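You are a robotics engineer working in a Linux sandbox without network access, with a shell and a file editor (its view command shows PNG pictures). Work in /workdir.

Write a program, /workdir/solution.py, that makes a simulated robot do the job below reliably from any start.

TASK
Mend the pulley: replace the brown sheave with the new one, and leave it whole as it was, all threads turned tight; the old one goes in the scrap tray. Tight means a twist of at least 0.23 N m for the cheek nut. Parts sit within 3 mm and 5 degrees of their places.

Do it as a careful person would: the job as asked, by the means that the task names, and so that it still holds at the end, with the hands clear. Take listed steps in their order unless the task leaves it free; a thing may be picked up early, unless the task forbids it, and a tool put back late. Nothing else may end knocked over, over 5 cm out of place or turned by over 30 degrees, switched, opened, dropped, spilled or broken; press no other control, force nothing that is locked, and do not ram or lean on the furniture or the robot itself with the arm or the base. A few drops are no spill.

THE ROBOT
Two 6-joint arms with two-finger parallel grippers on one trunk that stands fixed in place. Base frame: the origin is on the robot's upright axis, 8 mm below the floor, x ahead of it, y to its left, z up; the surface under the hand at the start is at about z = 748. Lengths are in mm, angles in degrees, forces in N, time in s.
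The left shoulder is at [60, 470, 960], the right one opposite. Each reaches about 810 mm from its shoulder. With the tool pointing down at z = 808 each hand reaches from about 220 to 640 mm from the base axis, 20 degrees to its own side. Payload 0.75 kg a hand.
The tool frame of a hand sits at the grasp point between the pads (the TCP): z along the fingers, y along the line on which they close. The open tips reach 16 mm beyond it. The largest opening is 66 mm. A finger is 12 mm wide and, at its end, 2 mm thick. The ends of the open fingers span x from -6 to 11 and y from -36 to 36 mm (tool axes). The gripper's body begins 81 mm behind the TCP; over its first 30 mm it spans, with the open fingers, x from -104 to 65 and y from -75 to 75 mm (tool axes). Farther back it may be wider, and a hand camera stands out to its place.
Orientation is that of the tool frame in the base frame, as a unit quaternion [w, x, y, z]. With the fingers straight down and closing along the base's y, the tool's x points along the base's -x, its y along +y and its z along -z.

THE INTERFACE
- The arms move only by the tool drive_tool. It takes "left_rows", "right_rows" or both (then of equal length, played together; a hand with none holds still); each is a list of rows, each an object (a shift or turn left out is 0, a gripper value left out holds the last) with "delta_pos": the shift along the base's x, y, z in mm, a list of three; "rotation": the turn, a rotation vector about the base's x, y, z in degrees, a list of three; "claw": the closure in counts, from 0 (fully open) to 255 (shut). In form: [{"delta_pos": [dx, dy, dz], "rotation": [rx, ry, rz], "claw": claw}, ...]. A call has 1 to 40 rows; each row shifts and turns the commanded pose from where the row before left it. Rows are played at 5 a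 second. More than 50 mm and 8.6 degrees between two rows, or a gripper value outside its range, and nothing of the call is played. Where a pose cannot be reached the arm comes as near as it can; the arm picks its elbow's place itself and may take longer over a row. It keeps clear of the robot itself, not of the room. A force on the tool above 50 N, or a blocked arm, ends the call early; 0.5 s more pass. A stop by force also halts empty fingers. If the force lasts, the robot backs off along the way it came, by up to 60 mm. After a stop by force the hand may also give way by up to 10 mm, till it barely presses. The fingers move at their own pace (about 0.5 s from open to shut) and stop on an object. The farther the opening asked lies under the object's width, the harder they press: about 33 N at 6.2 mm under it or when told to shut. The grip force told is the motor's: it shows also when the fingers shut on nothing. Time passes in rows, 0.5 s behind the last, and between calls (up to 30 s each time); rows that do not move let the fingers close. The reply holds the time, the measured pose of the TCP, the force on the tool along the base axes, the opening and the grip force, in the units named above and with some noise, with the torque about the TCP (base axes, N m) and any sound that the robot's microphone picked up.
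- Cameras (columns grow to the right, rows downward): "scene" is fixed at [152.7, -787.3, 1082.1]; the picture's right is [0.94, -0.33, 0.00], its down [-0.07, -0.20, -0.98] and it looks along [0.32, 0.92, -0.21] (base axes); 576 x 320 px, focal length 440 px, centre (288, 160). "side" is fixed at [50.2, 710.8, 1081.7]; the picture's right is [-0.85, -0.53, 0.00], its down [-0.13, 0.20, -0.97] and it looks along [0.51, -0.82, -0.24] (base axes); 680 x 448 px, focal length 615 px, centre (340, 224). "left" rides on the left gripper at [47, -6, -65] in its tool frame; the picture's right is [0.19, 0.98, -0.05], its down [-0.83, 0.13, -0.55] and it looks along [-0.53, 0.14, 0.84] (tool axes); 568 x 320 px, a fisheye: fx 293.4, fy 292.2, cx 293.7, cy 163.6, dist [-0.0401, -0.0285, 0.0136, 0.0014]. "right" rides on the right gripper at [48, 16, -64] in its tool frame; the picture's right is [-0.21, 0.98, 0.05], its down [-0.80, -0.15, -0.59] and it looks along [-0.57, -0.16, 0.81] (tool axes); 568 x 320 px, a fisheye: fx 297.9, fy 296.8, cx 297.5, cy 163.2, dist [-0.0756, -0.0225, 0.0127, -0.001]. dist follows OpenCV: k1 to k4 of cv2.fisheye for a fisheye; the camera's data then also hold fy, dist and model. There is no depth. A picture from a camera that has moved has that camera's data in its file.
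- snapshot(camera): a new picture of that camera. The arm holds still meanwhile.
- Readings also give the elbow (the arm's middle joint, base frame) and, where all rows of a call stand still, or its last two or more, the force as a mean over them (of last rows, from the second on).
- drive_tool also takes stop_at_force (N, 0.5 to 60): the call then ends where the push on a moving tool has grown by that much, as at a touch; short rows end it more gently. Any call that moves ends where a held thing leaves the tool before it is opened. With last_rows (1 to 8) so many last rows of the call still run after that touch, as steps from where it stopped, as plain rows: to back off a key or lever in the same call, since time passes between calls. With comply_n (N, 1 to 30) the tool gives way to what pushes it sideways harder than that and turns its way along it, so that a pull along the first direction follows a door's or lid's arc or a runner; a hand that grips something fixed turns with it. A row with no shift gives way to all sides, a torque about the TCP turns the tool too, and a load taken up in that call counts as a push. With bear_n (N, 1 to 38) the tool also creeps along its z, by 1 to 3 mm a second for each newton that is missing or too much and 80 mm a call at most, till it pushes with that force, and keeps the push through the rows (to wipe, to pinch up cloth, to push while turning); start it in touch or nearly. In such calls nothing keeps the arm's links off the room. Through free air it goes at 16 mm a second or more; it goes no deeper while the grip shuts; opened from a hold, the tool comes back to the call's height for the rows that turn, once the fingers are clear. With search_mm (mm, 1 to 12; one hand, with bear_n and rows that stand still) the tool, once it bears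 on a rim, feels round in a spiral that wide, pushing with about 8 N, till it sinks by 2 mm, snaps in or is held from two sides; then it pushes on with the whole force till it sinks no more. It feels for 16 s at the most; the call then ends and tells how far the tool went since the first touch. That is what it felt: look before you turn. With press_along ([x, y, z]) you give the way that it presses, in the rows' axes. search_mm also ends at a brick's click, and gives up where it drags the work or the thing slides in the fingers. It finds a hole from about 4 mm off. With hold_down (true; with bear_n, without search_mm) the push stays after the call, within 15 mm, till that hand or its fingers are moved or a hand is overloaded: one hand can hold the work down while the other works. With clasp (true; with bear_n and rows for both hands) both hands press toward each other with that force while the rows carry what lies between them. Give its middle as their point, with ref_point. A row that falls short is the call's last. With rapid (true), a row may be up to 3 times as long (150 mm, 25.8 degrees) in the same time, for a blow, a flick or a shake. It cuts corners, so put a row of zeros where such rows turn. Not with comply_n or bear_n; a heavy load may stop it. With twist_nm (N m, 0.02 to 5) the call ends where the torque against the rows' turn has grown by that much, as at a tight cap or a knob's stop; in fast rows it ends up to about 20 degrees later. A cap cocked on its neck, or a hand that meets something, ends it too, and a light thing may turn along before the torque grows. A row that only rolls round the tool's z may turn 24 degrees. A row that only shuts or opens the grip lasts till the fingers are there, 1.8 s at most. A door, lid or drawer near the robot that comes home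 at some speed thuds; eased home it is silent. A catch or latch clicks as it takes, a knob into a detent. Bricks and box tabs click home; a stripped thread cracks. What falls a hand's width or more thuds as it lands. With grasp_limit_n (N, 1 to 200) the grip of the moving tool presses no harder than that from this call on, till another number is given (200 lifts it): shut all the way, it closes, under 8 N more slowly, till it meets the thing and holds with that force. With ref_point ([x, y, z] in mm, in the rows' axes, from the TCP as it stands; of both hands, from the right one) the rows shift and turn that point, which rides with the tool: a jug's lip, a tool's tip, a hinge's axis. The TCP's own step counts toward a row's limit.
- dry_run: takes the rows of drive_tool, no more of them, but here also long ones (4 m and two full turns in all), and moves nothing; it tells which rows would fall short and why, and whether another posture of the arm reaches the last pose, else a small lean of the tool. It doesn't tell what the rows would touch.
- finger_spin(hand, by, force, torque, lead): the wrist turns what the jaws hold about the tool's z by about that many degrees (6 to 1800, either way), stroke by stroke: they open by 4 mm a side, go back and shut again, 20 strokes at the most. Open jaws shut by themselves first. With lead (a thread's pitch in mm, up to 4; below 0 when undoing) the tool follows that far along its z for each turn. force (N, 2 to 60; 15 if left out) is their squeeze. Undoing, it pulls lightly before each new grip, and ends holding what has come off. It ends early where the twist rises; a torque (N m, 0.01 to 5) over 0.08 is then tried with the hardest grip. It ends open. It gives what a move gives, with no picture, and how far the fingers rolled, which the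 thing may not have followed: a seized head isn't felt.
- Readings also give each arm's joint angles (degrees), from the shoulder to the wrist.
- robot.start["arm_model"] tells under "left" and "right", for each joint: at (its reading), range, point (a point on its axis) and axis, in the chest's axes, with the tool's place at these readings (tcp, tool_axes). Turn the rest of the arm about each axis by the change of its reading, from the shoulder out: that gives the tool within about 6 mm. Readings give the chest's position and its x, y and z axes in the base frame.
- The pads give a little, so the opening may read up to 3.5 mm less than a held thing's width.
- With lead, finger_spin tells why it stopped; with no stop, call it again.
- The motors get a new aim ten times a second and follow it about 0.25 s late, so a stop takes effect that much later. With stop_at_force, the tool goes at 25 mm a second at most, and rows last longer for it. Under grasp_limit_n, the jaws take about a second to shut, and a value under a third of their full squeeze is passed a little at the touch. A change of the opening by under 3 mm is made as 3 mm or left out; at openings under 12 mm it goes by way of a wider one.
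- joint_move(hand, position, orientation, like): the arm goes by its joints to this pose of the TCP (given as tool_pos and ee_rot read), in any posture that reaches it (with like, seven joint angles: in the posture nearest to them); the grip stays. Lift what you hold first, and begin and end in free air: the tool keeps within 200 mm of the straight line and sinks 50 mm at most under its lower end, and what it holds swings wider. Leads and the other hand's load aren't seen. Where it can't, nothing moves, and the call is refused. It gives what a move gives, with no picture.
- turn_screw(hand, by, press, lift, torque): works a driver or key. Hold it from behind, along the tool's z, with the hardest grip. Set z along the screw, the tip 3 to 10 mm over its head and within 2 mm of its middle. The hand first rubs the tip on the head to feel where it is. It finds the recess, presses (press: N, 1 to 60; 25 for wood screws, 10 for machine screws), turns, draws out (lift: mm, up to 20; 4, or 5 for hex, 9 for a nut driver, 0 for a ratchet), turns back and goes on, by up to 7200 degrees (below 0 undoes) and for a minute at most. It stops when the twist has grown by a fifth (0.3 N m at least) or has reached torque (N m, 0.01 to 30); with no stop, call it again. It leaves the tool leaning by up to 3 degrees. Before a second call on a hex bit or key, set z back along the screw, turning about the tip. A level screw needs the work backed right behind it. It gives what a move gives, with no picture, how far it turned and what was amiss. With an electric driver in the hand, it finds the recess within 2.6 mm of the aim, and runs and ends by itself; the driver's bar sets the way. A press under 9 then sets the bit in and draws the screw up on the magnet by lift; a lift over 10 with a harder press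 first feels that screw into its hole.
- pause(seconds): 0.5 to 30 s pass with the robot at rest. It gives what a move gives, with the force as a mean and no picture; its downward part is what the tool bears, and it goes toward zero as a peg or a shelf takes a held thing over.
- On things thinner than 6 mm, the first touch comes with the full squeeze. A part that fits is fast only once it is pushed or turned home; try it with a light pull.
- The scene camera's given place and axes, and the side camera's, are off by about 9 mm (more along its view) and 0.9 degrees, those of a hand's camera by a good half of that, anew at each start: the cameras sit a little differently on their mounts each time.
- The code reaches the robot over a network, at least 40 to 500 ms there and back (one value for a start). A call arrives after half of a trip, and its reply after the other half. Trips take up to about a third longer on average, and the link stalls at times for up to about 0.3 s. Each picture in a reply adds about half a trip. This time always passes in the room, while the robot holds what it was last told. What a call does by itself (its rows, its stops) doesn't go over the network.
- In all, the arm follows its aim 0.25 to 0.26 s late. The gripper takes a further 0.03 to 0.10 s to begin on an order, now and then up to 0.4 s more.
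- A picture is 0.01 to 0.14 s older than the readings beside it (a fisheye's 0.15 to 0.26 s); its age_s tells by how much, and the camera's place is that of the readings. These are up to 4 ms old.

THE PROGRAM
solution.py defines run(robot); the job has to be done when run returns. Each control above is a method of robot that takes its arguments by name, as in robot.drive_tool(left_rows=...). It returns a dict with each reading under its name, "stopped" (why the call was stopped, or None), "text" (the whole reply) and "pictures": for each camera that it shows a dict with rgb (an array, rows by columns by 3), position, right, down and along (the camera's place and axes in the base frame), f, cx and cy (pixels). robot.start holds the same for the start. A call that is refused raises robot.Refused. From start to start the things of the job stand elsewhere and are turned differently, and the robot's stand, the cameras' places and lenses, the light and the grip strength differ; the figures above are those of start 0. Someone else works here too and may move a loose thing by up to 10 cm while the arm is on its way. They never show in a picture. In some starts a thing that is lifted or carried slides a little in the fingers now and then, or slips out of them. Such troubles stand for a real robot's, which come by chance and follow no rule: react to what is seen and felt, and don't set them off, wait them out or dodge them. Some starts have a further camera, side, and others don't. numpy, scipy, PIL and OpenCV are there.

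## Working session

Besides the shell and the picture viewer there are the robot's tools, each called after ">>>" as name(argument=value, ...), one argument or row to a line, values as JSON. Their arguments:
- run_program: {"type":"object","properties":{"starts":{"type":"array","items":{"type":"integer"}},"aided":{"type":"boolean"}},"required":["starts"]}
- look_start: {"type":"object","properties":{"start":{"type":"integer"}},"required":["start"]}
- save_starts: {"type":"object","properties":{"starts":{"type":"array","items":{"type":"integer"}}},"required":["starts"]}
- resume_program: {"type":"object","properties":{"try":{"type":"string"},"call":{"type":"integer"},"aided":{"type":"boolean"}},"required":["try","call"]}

Start 0 reads:
clock: 0.0
left_tool_pos: [321.2, 149.4, 1022.0]
left_ee_rot: [-0.004, 0.0, 1.0, 0.005]
left_wrist_force: [0.5, 0.4, -0.4]
left_torque: [0.0, 0.0, 0.02]
left_opening: 66.1
left_grasp_force: 0.0
left_joint angles: [50.8, 11.2, 0.0, 82.7, 0.1, 86.8, 50.7]
left_elbow: [133.9, 378.9, 1242.9]
right_tool_pos: [332.1, -122.2, 1041.6]
right_ee_rot: [-0.004, 0.001, 1.0, -0.004]
right_wrist_force: [0.5, 0.1, -0.4]
right_torque: [0.0, 0.01, -0.02]
right_opening: 66.1
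right_grasp_force: 0.0
right_joint angles: [52.0, 16.9, 0.0, 70.9, 0.1, 92.9, 52.0]
right_elbow: [148.9, -356.2, 1230.1]
chest position: [0.1, 0.1, 960.1]
chest axes: [[1.0, -0.0003, 0.0], [0.0003, 1.0, 0.0], [0.0, 0.0, 1.0]]
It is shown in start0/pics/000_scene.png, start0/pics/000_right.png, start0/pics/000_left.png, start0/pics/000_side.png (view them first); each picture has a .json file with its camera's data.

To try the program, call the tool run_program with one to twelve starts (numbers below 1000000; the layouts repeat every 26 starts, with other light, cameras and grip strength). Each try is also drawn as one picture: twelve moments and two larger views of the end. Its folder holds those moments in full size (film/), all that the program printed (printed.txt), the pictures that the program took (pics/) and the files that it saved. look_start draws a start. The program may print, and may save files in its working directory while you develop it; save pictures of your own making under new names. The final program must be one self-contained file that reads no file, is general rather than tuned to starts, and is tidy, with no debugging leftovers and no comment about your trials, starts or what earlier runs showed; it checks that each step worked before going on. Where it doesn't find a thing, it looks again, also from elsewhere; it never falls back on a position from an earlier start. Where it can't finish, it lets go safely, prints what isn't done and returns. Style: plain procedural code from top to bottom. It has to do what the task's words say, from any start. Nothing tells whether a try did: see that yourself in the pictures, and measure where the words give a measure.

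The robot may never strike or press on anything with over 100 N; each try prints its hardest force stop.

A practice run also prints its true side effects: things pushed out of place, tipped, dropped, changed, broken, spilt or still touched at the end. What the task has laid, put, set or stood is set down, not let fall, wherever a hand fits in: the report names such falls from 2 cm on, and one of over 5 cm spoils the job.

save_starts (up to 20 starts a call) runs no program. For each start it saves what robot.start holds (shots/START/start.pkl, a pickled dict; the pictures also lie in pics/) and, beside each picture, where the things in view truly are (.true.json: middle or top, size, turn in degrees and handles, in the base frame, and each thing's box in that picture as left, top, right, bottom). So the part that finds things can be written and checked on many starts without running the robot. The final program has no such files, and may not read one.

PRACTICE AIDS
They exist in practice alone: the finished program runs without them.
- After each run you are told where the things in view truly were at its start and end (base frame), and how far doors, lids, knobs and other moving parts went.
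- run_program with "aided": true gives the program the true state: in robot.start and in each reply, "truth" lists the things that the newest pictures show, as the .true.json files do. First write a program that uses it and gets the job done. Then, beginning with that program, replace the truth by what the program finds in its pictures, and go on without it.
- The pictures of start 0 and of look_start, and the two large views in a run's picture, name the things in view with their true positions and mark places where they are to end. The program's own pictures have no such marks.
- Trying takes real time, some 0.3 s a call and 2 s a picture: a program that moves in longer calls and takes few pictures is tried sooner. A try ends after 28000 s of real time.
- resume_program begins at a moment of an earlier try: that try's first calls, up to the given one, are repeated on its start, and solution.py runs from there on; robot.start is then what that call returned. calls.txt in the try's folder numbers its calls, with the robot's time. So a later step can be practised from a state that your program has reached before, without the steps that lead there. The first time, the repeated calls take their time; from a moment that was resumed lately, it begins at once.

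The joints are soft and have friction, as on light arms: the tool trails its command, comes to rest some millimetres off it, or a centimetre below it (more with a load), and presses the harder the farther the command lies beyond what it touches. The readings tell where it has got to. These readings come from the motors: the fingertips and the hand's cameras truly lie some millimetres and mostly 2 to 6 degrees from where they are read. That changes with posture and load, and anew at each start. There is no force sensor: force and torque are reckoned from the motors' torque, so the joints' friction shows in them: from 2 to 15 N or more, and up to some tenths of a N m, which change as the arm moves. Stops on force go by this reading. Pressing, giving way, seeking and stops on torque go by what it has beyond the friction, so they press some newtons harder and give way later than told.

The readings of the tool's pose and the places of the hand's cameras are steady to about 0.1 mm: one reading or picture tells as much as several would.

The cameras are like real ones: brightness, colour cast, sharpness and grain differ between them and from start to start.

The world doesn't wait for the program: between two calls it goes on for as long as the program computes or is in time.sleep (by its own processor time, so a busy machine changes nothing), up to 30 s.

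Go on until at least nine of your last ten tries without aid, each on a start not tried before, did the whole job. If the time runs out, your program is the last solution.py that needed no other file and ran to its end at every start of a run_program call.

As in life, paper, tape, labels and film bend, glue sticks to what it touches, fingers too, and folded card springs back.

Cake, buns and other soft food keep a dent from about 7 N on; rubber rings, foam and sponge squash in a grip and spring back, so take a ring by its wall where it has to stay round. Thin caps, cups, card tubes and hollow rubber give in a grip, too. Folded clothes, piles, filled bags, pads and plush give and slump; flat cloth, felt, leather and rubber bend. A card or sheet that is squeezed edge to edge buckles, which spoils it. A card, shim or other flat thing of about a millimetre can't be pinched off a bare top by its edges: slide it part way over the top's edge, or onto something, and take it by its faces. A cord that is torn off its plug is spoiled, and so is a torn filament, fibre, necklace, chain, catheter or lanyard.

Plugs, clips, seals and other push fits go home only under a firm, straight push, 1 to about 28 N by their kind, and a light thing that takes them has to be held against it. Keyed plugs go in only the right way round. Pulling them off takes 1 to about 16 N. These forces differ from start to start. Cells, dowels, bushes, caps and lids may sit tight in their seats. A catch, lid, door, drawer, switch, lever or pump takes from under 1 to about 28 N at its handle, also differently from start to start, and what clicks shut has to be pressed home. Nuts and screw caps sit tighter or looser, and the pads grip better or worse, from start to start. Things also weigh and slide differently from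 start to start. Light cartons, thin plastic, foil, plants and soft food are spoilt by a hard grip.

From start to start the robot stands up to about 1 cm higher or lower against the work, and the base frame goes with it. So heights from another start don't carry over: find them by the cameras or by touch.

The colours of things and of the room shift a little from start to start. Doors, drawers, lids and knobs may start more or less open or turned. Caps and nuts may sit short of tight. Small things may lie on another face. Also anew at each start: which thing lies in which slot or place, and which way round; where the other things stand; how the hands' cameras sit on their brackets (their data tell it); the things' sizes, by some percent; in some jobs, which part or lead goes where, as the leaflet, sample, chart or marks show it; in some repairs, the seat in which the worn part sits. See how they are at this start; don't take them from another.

```bash
cd /workdir && ls -laR . | head -50 && cat start0/pics/*.json && nproc && free -g && python3 -c "import cv2, numpy, scipy; print(cv2.__version__, numpy.__version__, scipy.__version__)"
```

```text
.:
total 16
drwxr-xr-x  4 agent agent 4096 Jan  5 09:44 .
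drwxr-xr-x 22 root  root  4096 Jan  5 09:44 ..
drwxr-xr-x  2 agent agent 4096 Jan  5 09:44 pics
drwxr-xr-x  3 agent agent 4096 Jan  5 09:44 start0

./pics:
total 8
drwxr-xr-x 2 agent agent 4096 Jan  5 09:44 .
drwxr-xr-x 4 agent agent 4096 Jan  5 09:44 ..

./start0:
total 12
drwxr-xr-x 3 agent agent 4096 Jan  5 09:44 .
drwxr-xr-x 4 agent agent 4096 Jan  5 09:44 ..
drwxr-xr-x 2 agent agent 4096 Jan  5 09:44 pics

./start0/pics:
total 1296
drwxr-xr-x 2 agent agent   4096 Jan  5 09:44 .
drwxr-xr-x 3 agent agent   4096 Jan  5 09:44 ..
-rw-r--r-- 1 agent agent    272 Jan  1  1970 000_left.json
-rw-r--r-- 1 agent agent 263926 Jan  1  1970 000_left.png
-rw-r--r-- 1 agent agent    274 Jan  1  1970 000_right.json
-rw-r--r-- 1 agent agent 238736 Jan  1  1970 000_right.png
-rw-r--r-- 1 agent agent    194 Jan  1  1970 000_scene.json
-rw-r--r-- 1 agent agent 307913 Jan  1  1970 000_scene.png
-rw-r--r-- 1 agent agent    194 Jan  1  1970 000_side.json
-rw-r--r-- 1 agent agent 483079 Jan  1  1970 000_side.png
{"position": [275.0, 141.7, 1087.7], "right": [-0.1877, 0.9803, 0.0613], "down": [0.8322, 0.1255, 0.5402], "along": [0.5218, 0.1523, -0.8394], "f": 293.4, "cx": 293.7, "cy": 163.6, "fy": 292.2, "dist": [-0.0401, -0.0285, 0.0136, 0.0014], "model": "fisheye", "age_s": 0.23}{"position": [284.0, -104.7, 1105.7], "right": [0.2142, 0.9752, -0.0562], "down": [0.8018, -0.1427, 0.5804], "along": [0.558, -0.1694, -0.8124], "f": 297.9, "cx": 297.5, "cy": 163.2, "fy": 296.8, "dist": [-0.0756, -0.0225, 0.0127, -0.001], "model": "fisheye", "age_s": 0.23}{"position": [152.7, -787.3, 1082.1], "right": [0.944, -0.33, 0.0], "down": [-0.0686, -0.1963, -0.9781], "along": [0.3228, 0.9234, -0.2079], "f": 439.6, "cx": 288.0, "cy": 160.0, "age_s": 0.135}{"position": [50.2, 710.8, 1081.7], "right": [-0.8489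, -0.5286, 0.0], "down": [-0.1269, 0.2038, -0.9708], "along": [0.5131, -0.8241, -0.24], "f": 615.4, "cx": 340.0, "cy": 224.0, "age_s": 0.135}2
               total        used        free      shared  buff/cache   available
Mem:               3           0           3           0           0           3
Swap:              0           0           0
4.12.0 2.3.5 1.16.1
```

View /workdir/start0/pics/000_scene.png

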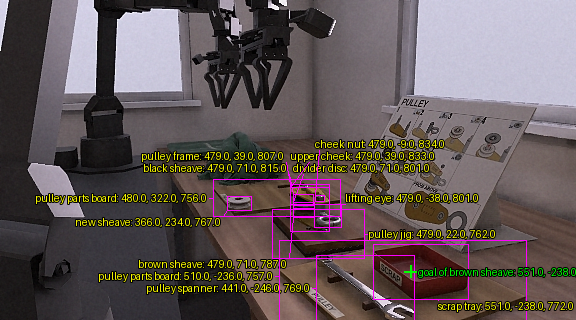

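View /workdir/start0/pics/000_right.png

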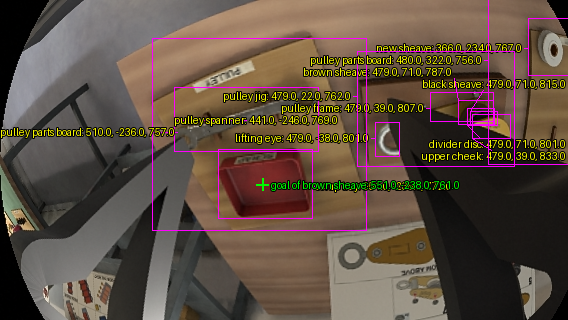

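View /workdir/start0/pics/000_left.png

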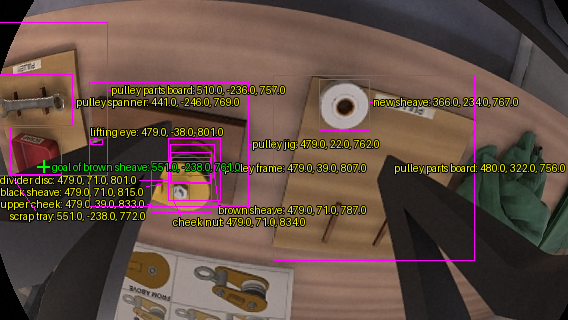

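View /workdir/start0/pics/000_side.png

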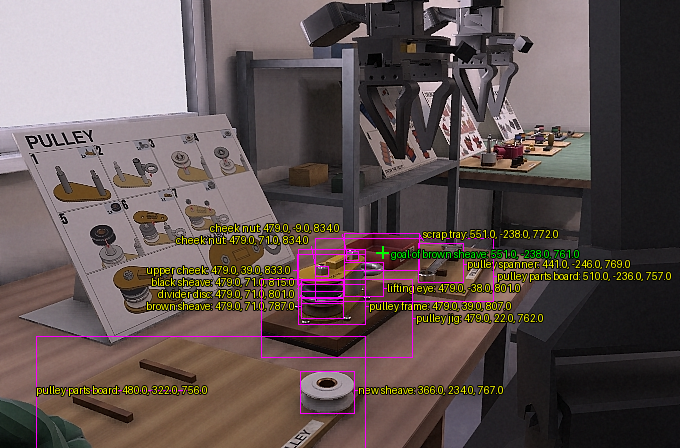

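>>> save_starts(
  starts=[0,1,2,3,4,5,6,7,8,9,10,11,12,13,14,15,16,17,18,19],
)

```text
shots/0: start.pkl, pics/000_scene.true.json, pics/000_right.true.json, pics/000_left.true.json, pics/000_side.true.json
shots/1: start.pkl, pics/000_scene.true.json, pics/000_right.true.json, pics/000_left.true.json, pics/000_side.true.json
shots/2: start.pkl, pics/000_scene.true.json, pics/000_right.true.json, pics/000_left.true.json, pics/000_side.true.json
shots/3: start.pkl, pics/000_scene.true.json, pics/000_right.true.json, pics/000_left.true.json, pics/000_side.true.json
shots/4: start.pkl, pics/000_scene.true.json, pics/000_right.true.json, pics/000_left.true.json, pics/000_side.true.json
shots/5: start.pkl, pics/000_scene.true.json, pics/000_right.true.json, pics/000_left.true.json, pics/000_side.true.json
shots/6: start.pkl, pics/000_scene.true.json, pics/000_right.true.json, pics/000_left.true.json, pics/000_side.true.json
shots/7: start.pkl, pics/000_scene.true.json, pics/000_right.true.json, pics/000_left.true.json, pics/000_side.true.json
shots/8: start.pkl, pics/000_scene.true.json, pics/000_right.true.json, pics/000_left.true.json, pics/000_side.true.json
shots/9: start.pkl, pics/000_scene.true.json, pics/000_right.true.json, pics/000_left.true.json, pics/000_side.true.json
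shots/10: start.pkl, pics/000_scene.true.json, pics/000_right.true.json, pics/000_left.true.json, pics/000_side.true.json
shots/11: start.pkl, pics/000_scene.true.json, pics/000_right.true.json, pics/000_left.true.json, pics/000_side.true.json
shots/12: start.pkl, pics/000_scene.true.json, pics/000_right.true.json, pics/000_left.true.json, pics/000_side.true.json
shots/13: start.pkl, pics/000_scene.true.json, pics/000_right.true.json, pics/000_left.true.json, pics/000_side.true.json
shots/14: start.pkl, pics/000_scene.true.json, pics/000_right.true.json, pics/000_left.true.json, pics/000_side.true.json
shots/15: start.pkl, pics/000_scene.true.json, pics/000_right.true.json, pics/000_left.true.json, pics/000_side.true.json
shots/16: start.pkl, pics/000_scene.true.json, pics/000_right.true.json, pics/000_left.true.json, pics/000_side.true.json
shots/17: start.pkl, pics/000_scene.true.json, pics/000_right.true.json, pics/000_left.true.json, pics/000_side.true.json
shots/18: start.pkl, pics/000_scene.true.json, pics/000_right.true.json, pics/000_left.true.json, pics/000_side.true.json
shots/19: start.pkl, pics/000_scene.true.json, pics/000_right.true.json, pics/000_left.true.json, pics/000_side.true.json
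```

```bash
cd /workdir && ls -R . | head -60
```

```text
.:
pics
shots
start0

./pics:

./shots:
0
1
10
11
12
13
14
15
16
17
18
19
2
3
4
5
6
7
8
9

./shots/0:
pics
start.pkl

./shots/0/pics:
000_left.json
000_left.png
000_left.true.json
000_right.json
000_right.png
000_right.true.json
000_scene.json
000_scene.png
000_scene.true.json
000_side.json
000_side.png
000_side.true.json

./shots/1:
pics
start.pkl

./shots/1/pics:
000_left.json
000_left.png
000_left.true.json
000_right.json
000_right.png
000_right.true.json
000_scene.json
000_scene.png
```

```bash
cd /workdir && cat shots/0/pics/000_left.true.json; echo; python3 -c "
import pickle
d=pickle.load(open('shots/0/start.pkl','rb'))
for k,v in d.items():
    if k=='pictures':
        for c,p in v.items(): print(c,{a:(b if a!='rgb' else b.shape) for a,b in p.items()})
    else: print(k,':',v)
"
```

```text
{"time_s": 0.0, "things": [{"name": "new sheave", "centre": [366.0, 234.0, 767.0], "size": [56.0, 56.0, 20.0], "yaw": 169.0, "tilt": 0, "foot_top_z": [757.0, 777.0], "box": [319, 79, 369, 130]}, {"name": "divider disc", "centre": [479.0, 71.0, 801.0], "size": [56.0, 56.0, 8.0], "yaw": -90.0, "tilt": 0, "foot_top_z": [797.0, 805.0], "box": [170, 152, 211, 183]}, {"name": "black sheave", "centre": [479.0, 71.0, 815.0], "size": [56.0, 56.0, 20.0], "yaw": -90.0, "tilt": 0, "foot_top_z": [805.0, 825.0], "box": [171, 157, 210, 182]}, {"name": "lifting eye", "centre": [479.0, -38.0, 801.0], "size": [83.0, 54.0, 48.0], "yaw": -90.0, "tilt": 0, "foot_top_z": [776.0, 825.0], "box": [90, 139, 102, 144]}, {"name": "upper cheek", "centre": [479.0, 39.0, 833.0], "size": [131.0, 66.0, 15.0], "yaw": -90.0, "tilt": 0, "foot_top_z": [826.0, 841.0], "box": [151, 161, 211, 212]}, {"name": "cheek nut", "centre": [479.0, 71.0, 834.0], "size":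 [17.0, 20.0, 8.0], "yaw": -90.0, "tilt": 0, "foot_top_z": [830.0, 838.0], "box": [173, 181, 189, 200]}, {"name": "cheek nut", "centre": [479.0, -9.0, 834.0], "size": [17.0, 20.0, 8.0], "yaw": -90.0, "tilt": 0, "foot_top_z": [830.0, 838.0]}, {"name": "brown sheave", "centre": [479.0, 71.0, 787.0], "size": [56.0, 56.0, 20.0], "yaw": -90.0, "tilt": 0, "foot_top_z": [777.0, 797.0], "box": [170, 144, 214, 175]}, {"name": "pulley scrap", "top": [551.0, -238.0, 761.0], "size": [114.0, 94.0], "yaw": -89.0}, {"name": "pulley frame", "centre": [479.0, 39.0, 807.0], "size": [131.0, 66.0, 70.0], "yaw": -90.0, "tilt": 0, "foot_top_z": [772.0, 842.0], "box": [168, 138, 220, 200]}, {"name": "pulley spanner", "centre": [441.0, -246.0, 769.0], "size": [215.0, 39.0, 11.0], "yaw": -81.0, "tilt": 2, "foot_top_z": [763.0, 776.0], "handles": [[440.0, -247.0, 769.0]], "box": [-6, 74, 72, 125]}, {"name": "pulley jig", "centre": [479.0, 22.0, 762.0], "size": [215.0, 120.0, 29.0], "yaw": -90.0, "tilt": 0, "foot_top_z": [748.0, 777.0], "box": [89, 82, 248, 206]}, {"name": "pulley parts board", "centre": [510.0, -236.0, 757.0], "size": [250.0, 280.0, 19.0], "yaw": -81.0, "tilt": 0, "foot_top_z": [748.0, 767.0], "box": [-17, 22, 107, 175]}, {"name": "pulley parts board", "centre": [480.0, 322.0, 756.0], "size": [250.0, 280.0, 17.0], "yaw": -88.0, "tilt": 0, "foot_top_z": [748.0, 765.0], "box": [273, 75, 474, 260]}, {"name": "scrap tray", "centre": [551.0, -238.0, 772.0], "size": [120.0, 100.0, 30.0], "yaw": -89.0, "tilt": 0, "foot_top_z": [757.0, 787.0], "box": [10, 127, 61, 174]}]}
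stopped : None
text : clock: 0.0
left_tool_pos: [321.2, 149.4, 1022.0]
left_ee_rot: [-0.004, 0.0, 1.0, 0.005]
left_wrist_force: [0.5, 0.4, -0.4]
left_torque: [0.0, 0.0, 0.02]
left_opening: 66.1
left_grasp_force: 0.0
left_joint angles: [50.8, 11.2, 0.0, 82.7, 0.1, 86.8, 50.7]
left_elbow: [133.9, 378.9, 1242.9]
right_tool_pos: [332.1, -122.2, 1041.6]
right_ee_rot: [-0.004, 0.001, 1.0, -0.004]
right_wrist_force: [0.5, 0.1, -0.4]
right_torque: [0.0, 0.01, -0.02]
right_opening: 66.1
right_grasp_force: 0.0
right_joint angles: [52.0, 16.9, 0.0, 70.9, 0.1, 92.9, 52.0]
right_elbow: [148.9, -356.2, 1230.1]
chest position: [0.1, 0.1, 960.1]
chest axes: [[1.0, -0.0003, 0.0], [0.0003, 1.0, 0.0], [0.0, 0.0, 1.0]]
clock : 0.0
left_tool_pos : [321.2, 149.4, 1022.0]
left_ee_rot : [-0.004, 0.0, 1.0, 0.005]
left_wrist_force : [0.5, 0.4, -0.4]
left_torque : [0.0, 0.0, 0.02]
left_opening : 66.1
left_grasp_force : 0.0
left_joint angles : [50.8, 11.2, 0.0, 82.7, 0.1, 86.8, 50.7]
left_elbow : [133.9, 378.9, 1242.9]
right_tool_pos : [332.1, -122.2, 1041.6]
right_ee_rot : [-0.004, 0.001, 1.0, -0.004]
right_wrist_force : [0.5, 0.1, -0.4]
right_torque : [0.0, 0.01, -0.02]
right_opening : 66.1
right_grasp_force : 0.0
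right_joint angles : [52.0, 16.9, 0.0, 70.9, 0.1, 92.9, 52.0]
right_elbow : [148.9, -356.2, 1230.1]
chest position : [0.1, 0.1, 960.1]
chest axes : [[1.0, -0.0003, 0.0], [0.0003, 1.0, 0.0], [0.0, 0.0, 1.0]]
scene {'position': array([ 152.7, -787.3, 1082.1]), 'right': array([ 0.944, -0.33 ,  0.   ]), 'down': array([-0.0686, -0.1963, -0.9781]), 'along': array([ 0.3228,  0.9234, -0.2079]), 'f': 439.6, 'cx': 288.0, 'cy': 160.0, 'age_s': 0.135, 'rgb': (320, 576, 3)}
right {'position': array([ 284. , -104.7, 1105.7]), 'right': array([ 0.2142,  0.9752, -0.0562]), 'down': array([ 0.8018, -0.1427,  0.5804]), 'along': array([ 0.558 , -0.1694, -0.8124]), 'f': 297.9, 'cx': 297.5, 'cy': 163.2, 'fy': 296.8, 'dist': array([-0.0756, -0.0225,  0.0127, -0.001 ]), 'model': 'fisheye', 'age_s': 0.23, 'rgb': (320, 568, 3)}
left {'position': array([ 275. ,  141.7, 1087.7]), 'right': array([-0.1877,  0.9803,  0.0613]), 'down': array([0.8322, 0.1255, 0.5402]), 'along': array([ 0.5218,  0.1523, -0.8394]), 'f': 293.4, 'cx': 293.7, 'cy': 163.6, 'fy': 292.2, 'dist': array([-0.0401, -0.0285,  0.0136,  0.0014]), 'model': 'fisheye', 'age_s': 0.23, 'rgb': (320, 568, 3)}
side {'position': array([  50.2,  710.8, 1081.7]), 'right': array([-0.8489, -0.5286,  0.    ]), 'down': array([-0.1269,  0.2038, -0.9708]), 'along': array([ 0.5131, -0.8241, -0.24  ]), 'f': 615.4, 'cx': 340.0, 'cy': 224.0, 'age_s': 0.135, 'rgb': (448, 680, 3)}
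arm_model : {'left': {'at': [50.79, 11.24, 0.01, 82.73, 0.1, 86.82, 50.71], 'range': [[-175.0, 175.0], [-104.0, 70.0], [0.0, 0.0], [2.0, 178.0], [-175.0, 175.0], [-105.0, 126.0], [-175.0, 175.0]], 'point': [[60.0, 470.0, -48.1], [60.0, 470.0, 0.0], [60.0, 470.0, 0.0], [133.9, 379.4, 282.6], [260.0, 224.8, 268.8], [323.1, 147.6, 261.9], [322.1, 148.6, 157.1]], 'axis': [[0.0, 0.0, -1.0], [0.7748, 0.6322, 0.0], [0.0, 0.0, 0.0], [0.7748, 0.6322, 0.0], [-0.6307, 0.7729, 0.0693], [0.7747, 0.6323, -0.0017], [0.0101, -0.0097, 0.9999]], 'slides': [False, False, False, False, False, False, False], 'tcp': [321.2, 149.5, 62.1], 'tool_axes': [[-1.0, 0.0004, 0.0093], [0.0005, 1.0, 0.0097], [-0.0093, 0.0097, -0.9999]]}, 'right': {'at': [51.95, 16.91, 0.0, 70.87, 0.09, 92.9, 51.98], 'range': [[-175.0, 175.0], [-104.0, 70.0], [0.0, 0.0], [2.0, 178.0], [-175.0, 175.0], [-105.0, 126.0], [-175.0, 175.0]], 'point': [[60.0, -470.0, -48.0], [60.0, -470.0, 0.0], [60.0, -470.0, 0.0], [148.9, -356.4, 269.7], [272.1, -199.0, 277.4], [333.7, -120.3, 281.3], [332.8, -121.2, 176.6]], 'axis': [[0.0, 0.0, 1.0], [-0.7875, 0.6163, 0.0], [0.0, 0.0, 0.0], [-0.7875, 0.6163, 0.0], [0.6159, 0.7869, 0.0387], [-0.7875, 0.6163, 0.0016], [-0.0086, -0.0084, -0.9999]], 'slides': [False, False, False, False, False, False, False], 'tcp': [332.0, -122.0, 81.6], 'tool_axes': [[-1.0, 0.0013, 0.0078], [0.0013, 1.0, -0.0084], [-0.0078, -0.0084, -0.9999]]}}
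```

>>> save_starts(
  starts=[20,21,22,23,24,25],
)

```text
shots/20: start.pkl, pics/000_scene.true.json, pics/000_right.true.json, pics/000_left.true.json, pics/000_side.true.json
shots/21: start.pkl, pics/000_scene.true.json, pics/000_right.true.json, pics/000_left.true.json, pics/000_side.true.json
shots/22: start.pkl, pics/000_scene.true.json, pics/000_right.true.json, pics/000_left.true.json, pics/000_side.true.json
shots/23: start.pkl, pics/000_scene.true.json, pics/000_right.true.json, pics/000_left.true.json, pics/000_side.true.json
shots/24: start.pkl, pics/000_scene.true.json, pics/000_right.true.json, pics/000_left.true.json, pics/000_side.true.json
shots/25: start.pkl, pics/000_scene.true.json, pics/000_right.true.json, pics/000_left.true.json, pics/000_side.true.json
```

```bash
cd /workdir && mkdir -p dev view && cat > dev/tab.py <<'E'
import json,glob,pickle
def truth(s):
    out={}
    for f in sorted(glob.glob(f'/workdir/shots/{s}/pics/*.true.json')):
        for t in json.load(open(f))['things']:
            c=tuple(t.get('centre',t.get('top')))
            out[(t['name'],c)]=t
    return out
if __name__=='__main__':
  for s in range(26):
    T=truth(s)
    d=pickle.load(open(f'/workdir/shots/{s}/start.pkl','rb'))
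    print('==',s,list(d['pictures']),d['left_tool_pos'],d['right_tool_pos'])
    for (n,c),t in sorted(T.items()):
        if n in('pulley scrap','pulley frame','lifting eye') : continue
        print('  ',n,[int(x) for x in c],[int(x) for x in t['size']],int(t['yaw']),end=';')
    print()
E
python3 dev/tab.py
```

```text
== 0 ['scene', 'right', 'left', 'side'] [321.2, 149.4, 1022.0] [332.1, -122.2, 1041.6]
   black sheave [479, 71, 815] [56, 56, 20] -90;   brown sheave [479, 71, 787] [56, 56, 20] -90;   cheek nut [479, -9, 834] [17, 20, 8] -90;   cheek nut [479, 71, 834] [17, 20, 8] -90;   divider disc [479, 71, 801] [56, 56, 8] -90;   new sheave [366, 234, 767] [56, 56, 20] 169;   pulley jig [479, 22, 762] [215, 120, 29] -90;   pulley parts board [480, 322, 756] [250, 280, 17] -88;   pulley parts board [510, -236, 757] [250, 280, 19] -81;   pulley spanner [441, -246, 769] [215, 39, 11] -81;   scrap tray [551, -238, 772] [120, 100, 30] -89;   upper cheek [479, 39, 833] [131, 66, 15] -90;
== 1 ['scene', 'right', 'left', 'side'] [335.3, 112.8, 990.8] [376.1, -182.4, 1013.9]
   black sheave [441, 37, 814] [56, 56, 20] -71;   brown sheave [441, 37, 786] [56, 56, 20] -71;   cheek nut [441, 37, 833] [17, 20, 8] -71;   cheek nut [467, -39, 833] [17, 20, 8] -71;   divider disc [441, 37, 800] [56, 56, 8] -71;   leaflet [734, 39, 879] [420, 193, 265] -87;   new sheave [322, 237, 766] [56, 56, 20] -140;   pulley jig [458, -10, 761] [215, 120, 29] -71;   pulley parts board [430, -299, 756] [250, 280, 19] -84;   pulley parts board [438, 251, 755] [250, 280, 17] -87;   pulley spanner [360, -306, 768] [215, 39, 11] -84;   scrap tray [462, -272, 771] [120, 100, 30] 20;   upper cheek [452, 6, 832] [131, 66, 15] -71;
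== 2 ['scene', 'right', 'left', 'side'] [287.2, 41.4, 1063.1] [439.7, -389.2, 1029.5]
   black sheave [440, -78, 805] [56, 56, 20] -84;   brown sheave [440, -78, 777] [56, 56, 20] -84;   cheek nut [440, -78, 826] [17, 20, 8] 147;   cheek nut [448, -158, 825] [17, 20, 8] 108;   divider disc [440, -78, 791] [56, 56, 8] -84;   leaflet [760, -226, 870] [420, 193, 265] -84;   new sheave [465, 155, 757] [56, 56, 20] 66;   pulley jig [445, -128, 752] [215, 120, 29] -84;   pulley parts board [394, -411, 747] [250, 280, 19] -90;   pulley parts board [462, 150, 746] [250, 280, 17] -87;   pulley spanner [323, -411, 760] [215, 39, 11] -90;   scrap tray [430, -395, 762] [120, 100, 30] -145;   upper cheek [443, -111, 823] [131, 66, 15] -84;
== 3 ['scene', 'right', 'left', 'side'] [368.3, 198.4, 1010.0] [327.7, -133.6, 1011.3]
   black sheave [449, 86, 806] [56, 56, 20] -83;   brown sheave [449, 86, 778] [56, 56, 20] -83;   cheek nut [449, 86, 825] [17, 20, 8] -83;   cheek nut [458, 6, 827] [17, 20, 8] -19;   divider disc [449, 86, 792] [56, 56, 8] -83;   leaflet [711, 56, 872] [420, 193, 265] -84;   new sheave [323, 260, 758] [56, 56, 20] 53;   pulley jig [455, 36, 753] [215, 120, 29] -83;   pulley parts board [416, 282, 747] [250, 280, 17] -83;   pulley parts board [466, -230, 748] [250, 280, 19] -76;   pulley spanner [398, -247, 761] [215, 39, 11] -76;   scrap tray [515, -200, 763] [120, 100, 30] -44;   upper cheek [453, 53, 824] [131, 66, 15] -83;
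== 4 ['scene', 'right', 'left', 'side'] [349.7, 53.7, 998.7] [400.0, -318.6, 1030.9]
   black sheave [427, -40, 799] [56, 56, 20] -76;   brown sheave [427, -40, 771] [56, 56, 20] -76;   cheek nut [427, -40, 818] [17, 20, 8] -76;   cheek nut [447, -118, 818] [17, 20, 8] -76;   divider disc [427, -40, 785] [56, 56, 8] -76;   leaflet [727, -163, 864] [420, 193, 265] -85;   new sheave [327, 193, 751] [56, 56, 20] -148;   pulley jig [439, -88, 746] [215, 120, 29] -76;   pulley parts board [439, -365, 741] [250, 280, 19] -96;   pulley parts board [442, 198, 740] [250, 280, 17] -88;   pulley spanner [369, -357, 753] [215, 39, 11] -96;   scrap tray [493, -366, 756] [120, 100, 30] 174;   upper cheek [435, -72, 817] [131, 66, 15] -76;
== 5 ['scene', 'right', 'left', 'side'] [353.3, 225.0, 1079.6] [330.1, -130.1, 1058.5]
   black sheave [491, 104, 800] [56, 56, 20] -89;   brown sheave [491, 104, 772] [56, 56, 20] -89;   cheek nut [491, 104, 819] [17, 20, 8] -89;   cheek nut [492, 24, 819] [17, 20, 8] -89;   divider disc [491, 104, 786] [56, 56, 8] -89;   new sheave [455, 226, 752] [56, 56, 20] 171;   pulley jig [492, 54, 747] [215, 120, 29] -89;   pulley parts board [450, -201, 742] [250, 280, 19] -96;   pulley parts board [487, 324, 741] [250, 280, 17] -100;   pulley spanner [380, -194, 754] [215, 39, 11] -96;   scrap tray [482, -192, 757] [120, 100, 30] 76;   upper cheek [491, 71, 818] [131, 66, 15] -89;
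== 6 ['scene', 'right', 'left', 'side'] [307.1, 178.6, 1103.6] [337.4, -106.2, 1029.0]
   black sheave [466, 124, 816] [56, 56, 20] -79;   brown sheave [466, 124, 788] [56, 56, 20] -79;   cheek nut [466, 124, 837] [17, 20, 8] 100;   cheek nut [481, 45, 837] [17, 20, 8] -65;   divider disc [466, 124, 802] [56, 56, 8] -79;   new sheave [360, 309, 768] [56, 56, 20] 120;   pulley jig [475, 75, 764] [215, 120, 29] -79;   pulley parts board [460, -204, 759] [250, 280, 19] -85;   pulley parts board [466, 345, 758] [250, 280, 17] -94;   pulley spanner [390, -211, 771] [215, 39, 11] -85;   scrap tray [523, -187, 773] [120, 100, 30] -111;   upper cheek [472, 92, 835] [131, 66, 15] -79;
== 7 ['scene', 'right', 'left', 'side'] [348.9, 59.2, 977.2] [358.2, -216.1, 1036.1]
   black sheave [508, -55, 802] [56, 56, 20] -92;   brown sheave [508, -55, 774] [56, 56, 20] -92;   cheek nut [505, -135, 823] [17, 20, 8] -150;   cheek nut [508, -55, 823] [17, 20, 8] -101;   divider disc [508, -55, 788] [56, 56, 8] -92;   new sheave [471, 87, 754] [56, 56, 20] -29;   pulley jig [506, -105, 749] [215, 120, 29] -92;   pulley parts board [477, 180, 743] [250, 280, 17] -95;   pulley parts board [494, -373, 744] [250, 280, 19] -93;   pulley spanner [424, -369, 756] [215, 39, 11] -93;   scrap tray [558, -364, 759] [120, 100, 30] -97;   upper cheek [507, -88, 820] [131, 66, 15] -92;
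== 8 ['scene', 'right', 'left', 'side'] [326.5, 261.4, 1090.2] [352.3, -34.6, 1006.2]
   black sheave [464, 170, 805] [56, 56, 20] -75;   brown sheave [464, 170, 777] [56, 56, 20] -75;   cheek nut [464, 170, 824] [17, 20, 8] -75;   cheek nut [484, 93, 824] [17, 20, 8] -75;   divider disc [464, 170, 791] [56, 56, 8] -75;   new sheave [335, 284, 757] [56, 56, 20] -23;   pulley jig [477, 123, 752] [215, 120, 29] -75;   pulley parts board [431, 405, 746] [250, 280, 17] -81;   pulley parts board [471, -149, 747] [250, 280, 19] -85;   pulley spanner [401, -156, 760] [215, 39, 11] -84;   scrap tray [501, -142, 762] [120, 100, 30] 76;   upper cheek [472, 139, 823] [131, 66, 15] -75;
== 9 ['scene', 'right', 'left', 'side'] [376.6, 181.3, 980.9] [341.5, -91.1, 980.7]
   black sheave [466, 103, 803] [56, 56, 20] -104;   brown sheave [466, 103, 775] [56, 56, 20] -104;   cheek nut [447, 25, 822] [17, 20, 8] -104;   cheek nut [466, 103, 824] [17, 20, 8] 121;   divider disc [466, 103, 789] [56, 56, 8] -104;   new sheave [408, 307, 755] [56, 56, 20] 120;   pulley jig [455, 54, 750] [215, 120, 29] -104;   pulley parts board [446, -232, 745] [250, 280, 19] -92;   pulley parts board [466, 327, 744] [250, 280, 17] -88;   pulley spanner [376, -230, 758] [215, 39, 11] -92;   scrap tray [485, -223, 760] [120, 100, 30] -56;   upper cheek [459, 71, 821] [131, 66, 15] -104;
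== 10 ['scene', 'right', 'left', 'side'] [362.9, 208.8, 1026.8] [281.9, -66.3, 1074.8]
   black sheave [469, 94, 814] [56, 56, 20] -104;   brown sheave [469, 94, 786] [56, 56, 20] -104;   cheek nut [450, 16, 835] [17, 20, 8] -97;   cheek nut [469, 94, 835] [17, 20, 8] -41;   divider disc [469, 94, 800] [56, 56, 8] -104;   new sheave [451, 364, 766] [56, 56, 20] -160;   pulley jig [457, 46, 762] [215, 120, 29] -104;   pulley parts board [442, -240, 757] [250, 280, 19] -99;   pulley parts board [525, 315, 756] [250, 280, 17] -95;   pulley spanner [373, -229, 769] [215, 39, 11] -99;   scrap tray [483, -258, 771] [120, 100, 30] -95;   upper cheek [461, 62, 833] [131, 66, 15] -104;
== 11 ['scene', 'right', 'left', 'side'] [350.1, 228.8, 1026.3] [279.5, -77.4, 1049.9]
   black sheave [430, 148, 810] [56, 56, 20] -88;   brown sheave [430, 148, 782] [56, 56, 20] -88;   cheek nut [430, 148, 830] [17, 20, 8] -143;   cheek nut [433, 68, 832] [17, 20, 8] 168;   divider disc [430, 148, 796] [56, 56, 8] -88;   new sheave [302, 214, 762] [56, 56, 20] -134;   pulley jig [432, 98, 757] [215, 120, 29] -88;   pulley parts board [397, 359, 751] [250, 280, 17] -79;   pulley parts board [437, -212, 752] [250, 280, 19] -85;   pulley spanner [367, -218, 765] [215, 39, 11] -85;   scrap tray [474, -199, 767] [120, 100, 30] 170;   upper cheek [431, 115, 828] [131, 66, 15] -88;
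== 12 ['scene', 'right', 'left', 'side'] [312.1, 168.7, 1109.4] [346.0, -75.5, 1003.1]
   black sheave [478, 118, 806] [56, 56, 20] -87;   brown sheave [478, 118, 778] [56, 56, 20] -87;   cheek nut [478, 118, 828] [17, 20, 8] 176;   cheek nut [482, 38, 825] [17, 20, 8] -87;   divider disc [478, 118, 792] [56, 56, 8] -87;   new sheave [353, 234, 758] [56, 56, 20] 61;   pulley jig [480, 68, 754] [215, 120, 29] -87;   pulley parts board [475, 338, 748] [250, 280, 17] -83;   pulley parts board [487, -201, 749] [250, 280, 19] -80;   pulley spanner [418, -213, 761] [215, 39, 11] -80;   scrap tray [523, -184, 763] [120, 100, 30] 20;   upper cheek [479, 85, 825] [131, 66, 15] -87;
== 13 ['scene', 'right', 'left', 'side'] [262.6, 124.3, 1075.2] [318.6, -155.3, 1059.4]
   black sheave [466, 31, 800] [56, 56, 20] -91;   brown sheave [466, 31, 772] [56, 56, 20] -91;   cheek nut [465, -49, 821] [17, 20, 8] -164;   cheek nut [466, 31, 819] [17, 20, 8] -91;   divider disc [466, 31, 786] [56, 56, 8] -91;   new sheave [330, 248, 752] [56, 56, 20] 120;   pulley jig [466, -19, 747] [215, 120, 29] -91;   pulley parts board [424, -276, 742] [250, 280, 19] -91;   pulley parts board [448, 253, 741] [250, 280, 17] -90;   pulley spanner [354, -274, 755] [215, 39, 11] -91;   scrap tray [475, -284, 757] [120, 100, 30] -45;   upper cheek [466, -2, 818] [131, 66, 15] -91;
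== 14 ['scene', 'right', 'left', 'side'] [337.9, 247.5, 1107.7] [283.0, -60.7, 1056.4]
   black sheave [446, 110, 803] [56, 56, 20] -94;   brown sheave [446, 110, 775] [56, 56, 20] -94;   cheek nut [441, 30, 822] [17, 20, 8] -94;   cheek nut [446, 110, 823] [17, 20, 8] 115;   divider disc [446, 110, 789] [56, 56, 8] -94;   new sheave [485, 263, 755] [56, 56, 20] 177;   pulley jig [443, 61, 750] [215, 120, 29] -94;   pulley parts board [454, 355, 744] [250, 280, 17] -90;   pulley parts board [469, -204, 745] [250, 280, 19] -92;   pulley spanner [399, -201, 758] [215, 39, 11] -92;   scrap tray [517, -195, 760] [120, 100, 30] -38;   upper cheek [444, 78, 821] [131, 66, 15] -94;
== 15 ['scene', 'right', 'left', 'side'] [320.8, 151.2, 1009.6] [270.2, -106.0, 1075.9]
   black sheave [450, 49, 804] [56, 56, 20] -93;   brown sheave [450, 49, 776] [56, 56, 20] -93;   cheek nut [446, -31, 825] [17, 20, 8] -10;   cheek nut [450, 49, 823] [17, 20, 8] -93;   divider disc [450, 49, 790] [56, 56, 8] -93;   new sheave [397, 235, 756] [56, 56, 20] -38;   pulley jig [448, 0, 752] [215, 120, 29] -93;   pulley parts board [412, -260, 747] [250, 280, 19] -90;   pulley parts board [437, 303, 746] [250, 280, 17] -91;   pulley spanner [342, -260, 759] [215, 39, 11] -90;   scrap tray [452, -280, 761] [120, 100, 30] 39;   upper cheek [448, 17, 823] [131, 66, 15] -93;
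== 16 ['scene', 'right', 'left', 'side'] [314.7, 163.4, 1081.8] [340.7, -94.3, 978.1]
   black sheave [482, 96, 802] [56, 56, 20] -86;   brown sheave [482, 96, 774] [56, 56, 20] -86;   cheek nut [482, 96, 822] [17, 20, 8] -94;   cheek nut [488, 16, 821] [17, 20, 8] -86;   divider disc [482, 96, 788] [56, 56, 8] -86;   new sheave [336, 300, 754] [56, 56, 20] 110;   pulley jig [486, 47, 749] [215, 120, 29] -86;   pulley parts board [433, 341, 743] [250, 280, 17] -90;   pulley parts board [494, -213, 744] [250, 280, 19] -81;   pulley spanner [424, -224, 757] [215, 39, 11] -81;   scrap tray [529, -229, 759] [120, 100, 30] -68;   upper cheek [484, 64, 820] [131, 66, 15] -86;
== 17 ['scene', 'right', 'left', 'side'] [335.3, 113.2, 985.8] [344.5, -237.3, 1067.7]
   black sheave [420, -10, 809] [56, 56, 20] -93;   brown sheave [420, -10, 781] [56, 56, 20] -93;   cheek nut [416, -90, 831] [17, 20, 8] -164;   cheek nut [420, -10, 829] [17, 20, 8] 82;   divider disc [420, -10, 795] [56, 56, 8] -93;Traceback (most recent call last):
  File "/workdir/dev/tab.py", line 16, in <module>
    print('  ',n,[int(x) for x in c],[int(x) for x in t['size']],int(t['yaw']),end=';')
                                                      ~^^^^^^^^
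KeyError: 'size'
```

```bash
cd /workdir && python3 -c "
import cv2,numpy as np
a=cv2.imread('shots/0/pics/000_side.png')
cv2.imwrite('view/a.png',cv2.resize(a[110:448,0:520],None,fx=3,fy=3,interpolation=cv2.INTER_CUBIC))
l=cv2.imread('shots/0/pics/000_left.png');r=cv2.imread('shots/0/pics/000_right.png')
cv2.imwrite('view/b.png',cv2.resize(np.vstack([l,r]),None,fx=2,fy=2,interpolation=cv2.INTER_CUBIC))
"
```

```text
(no output)
```

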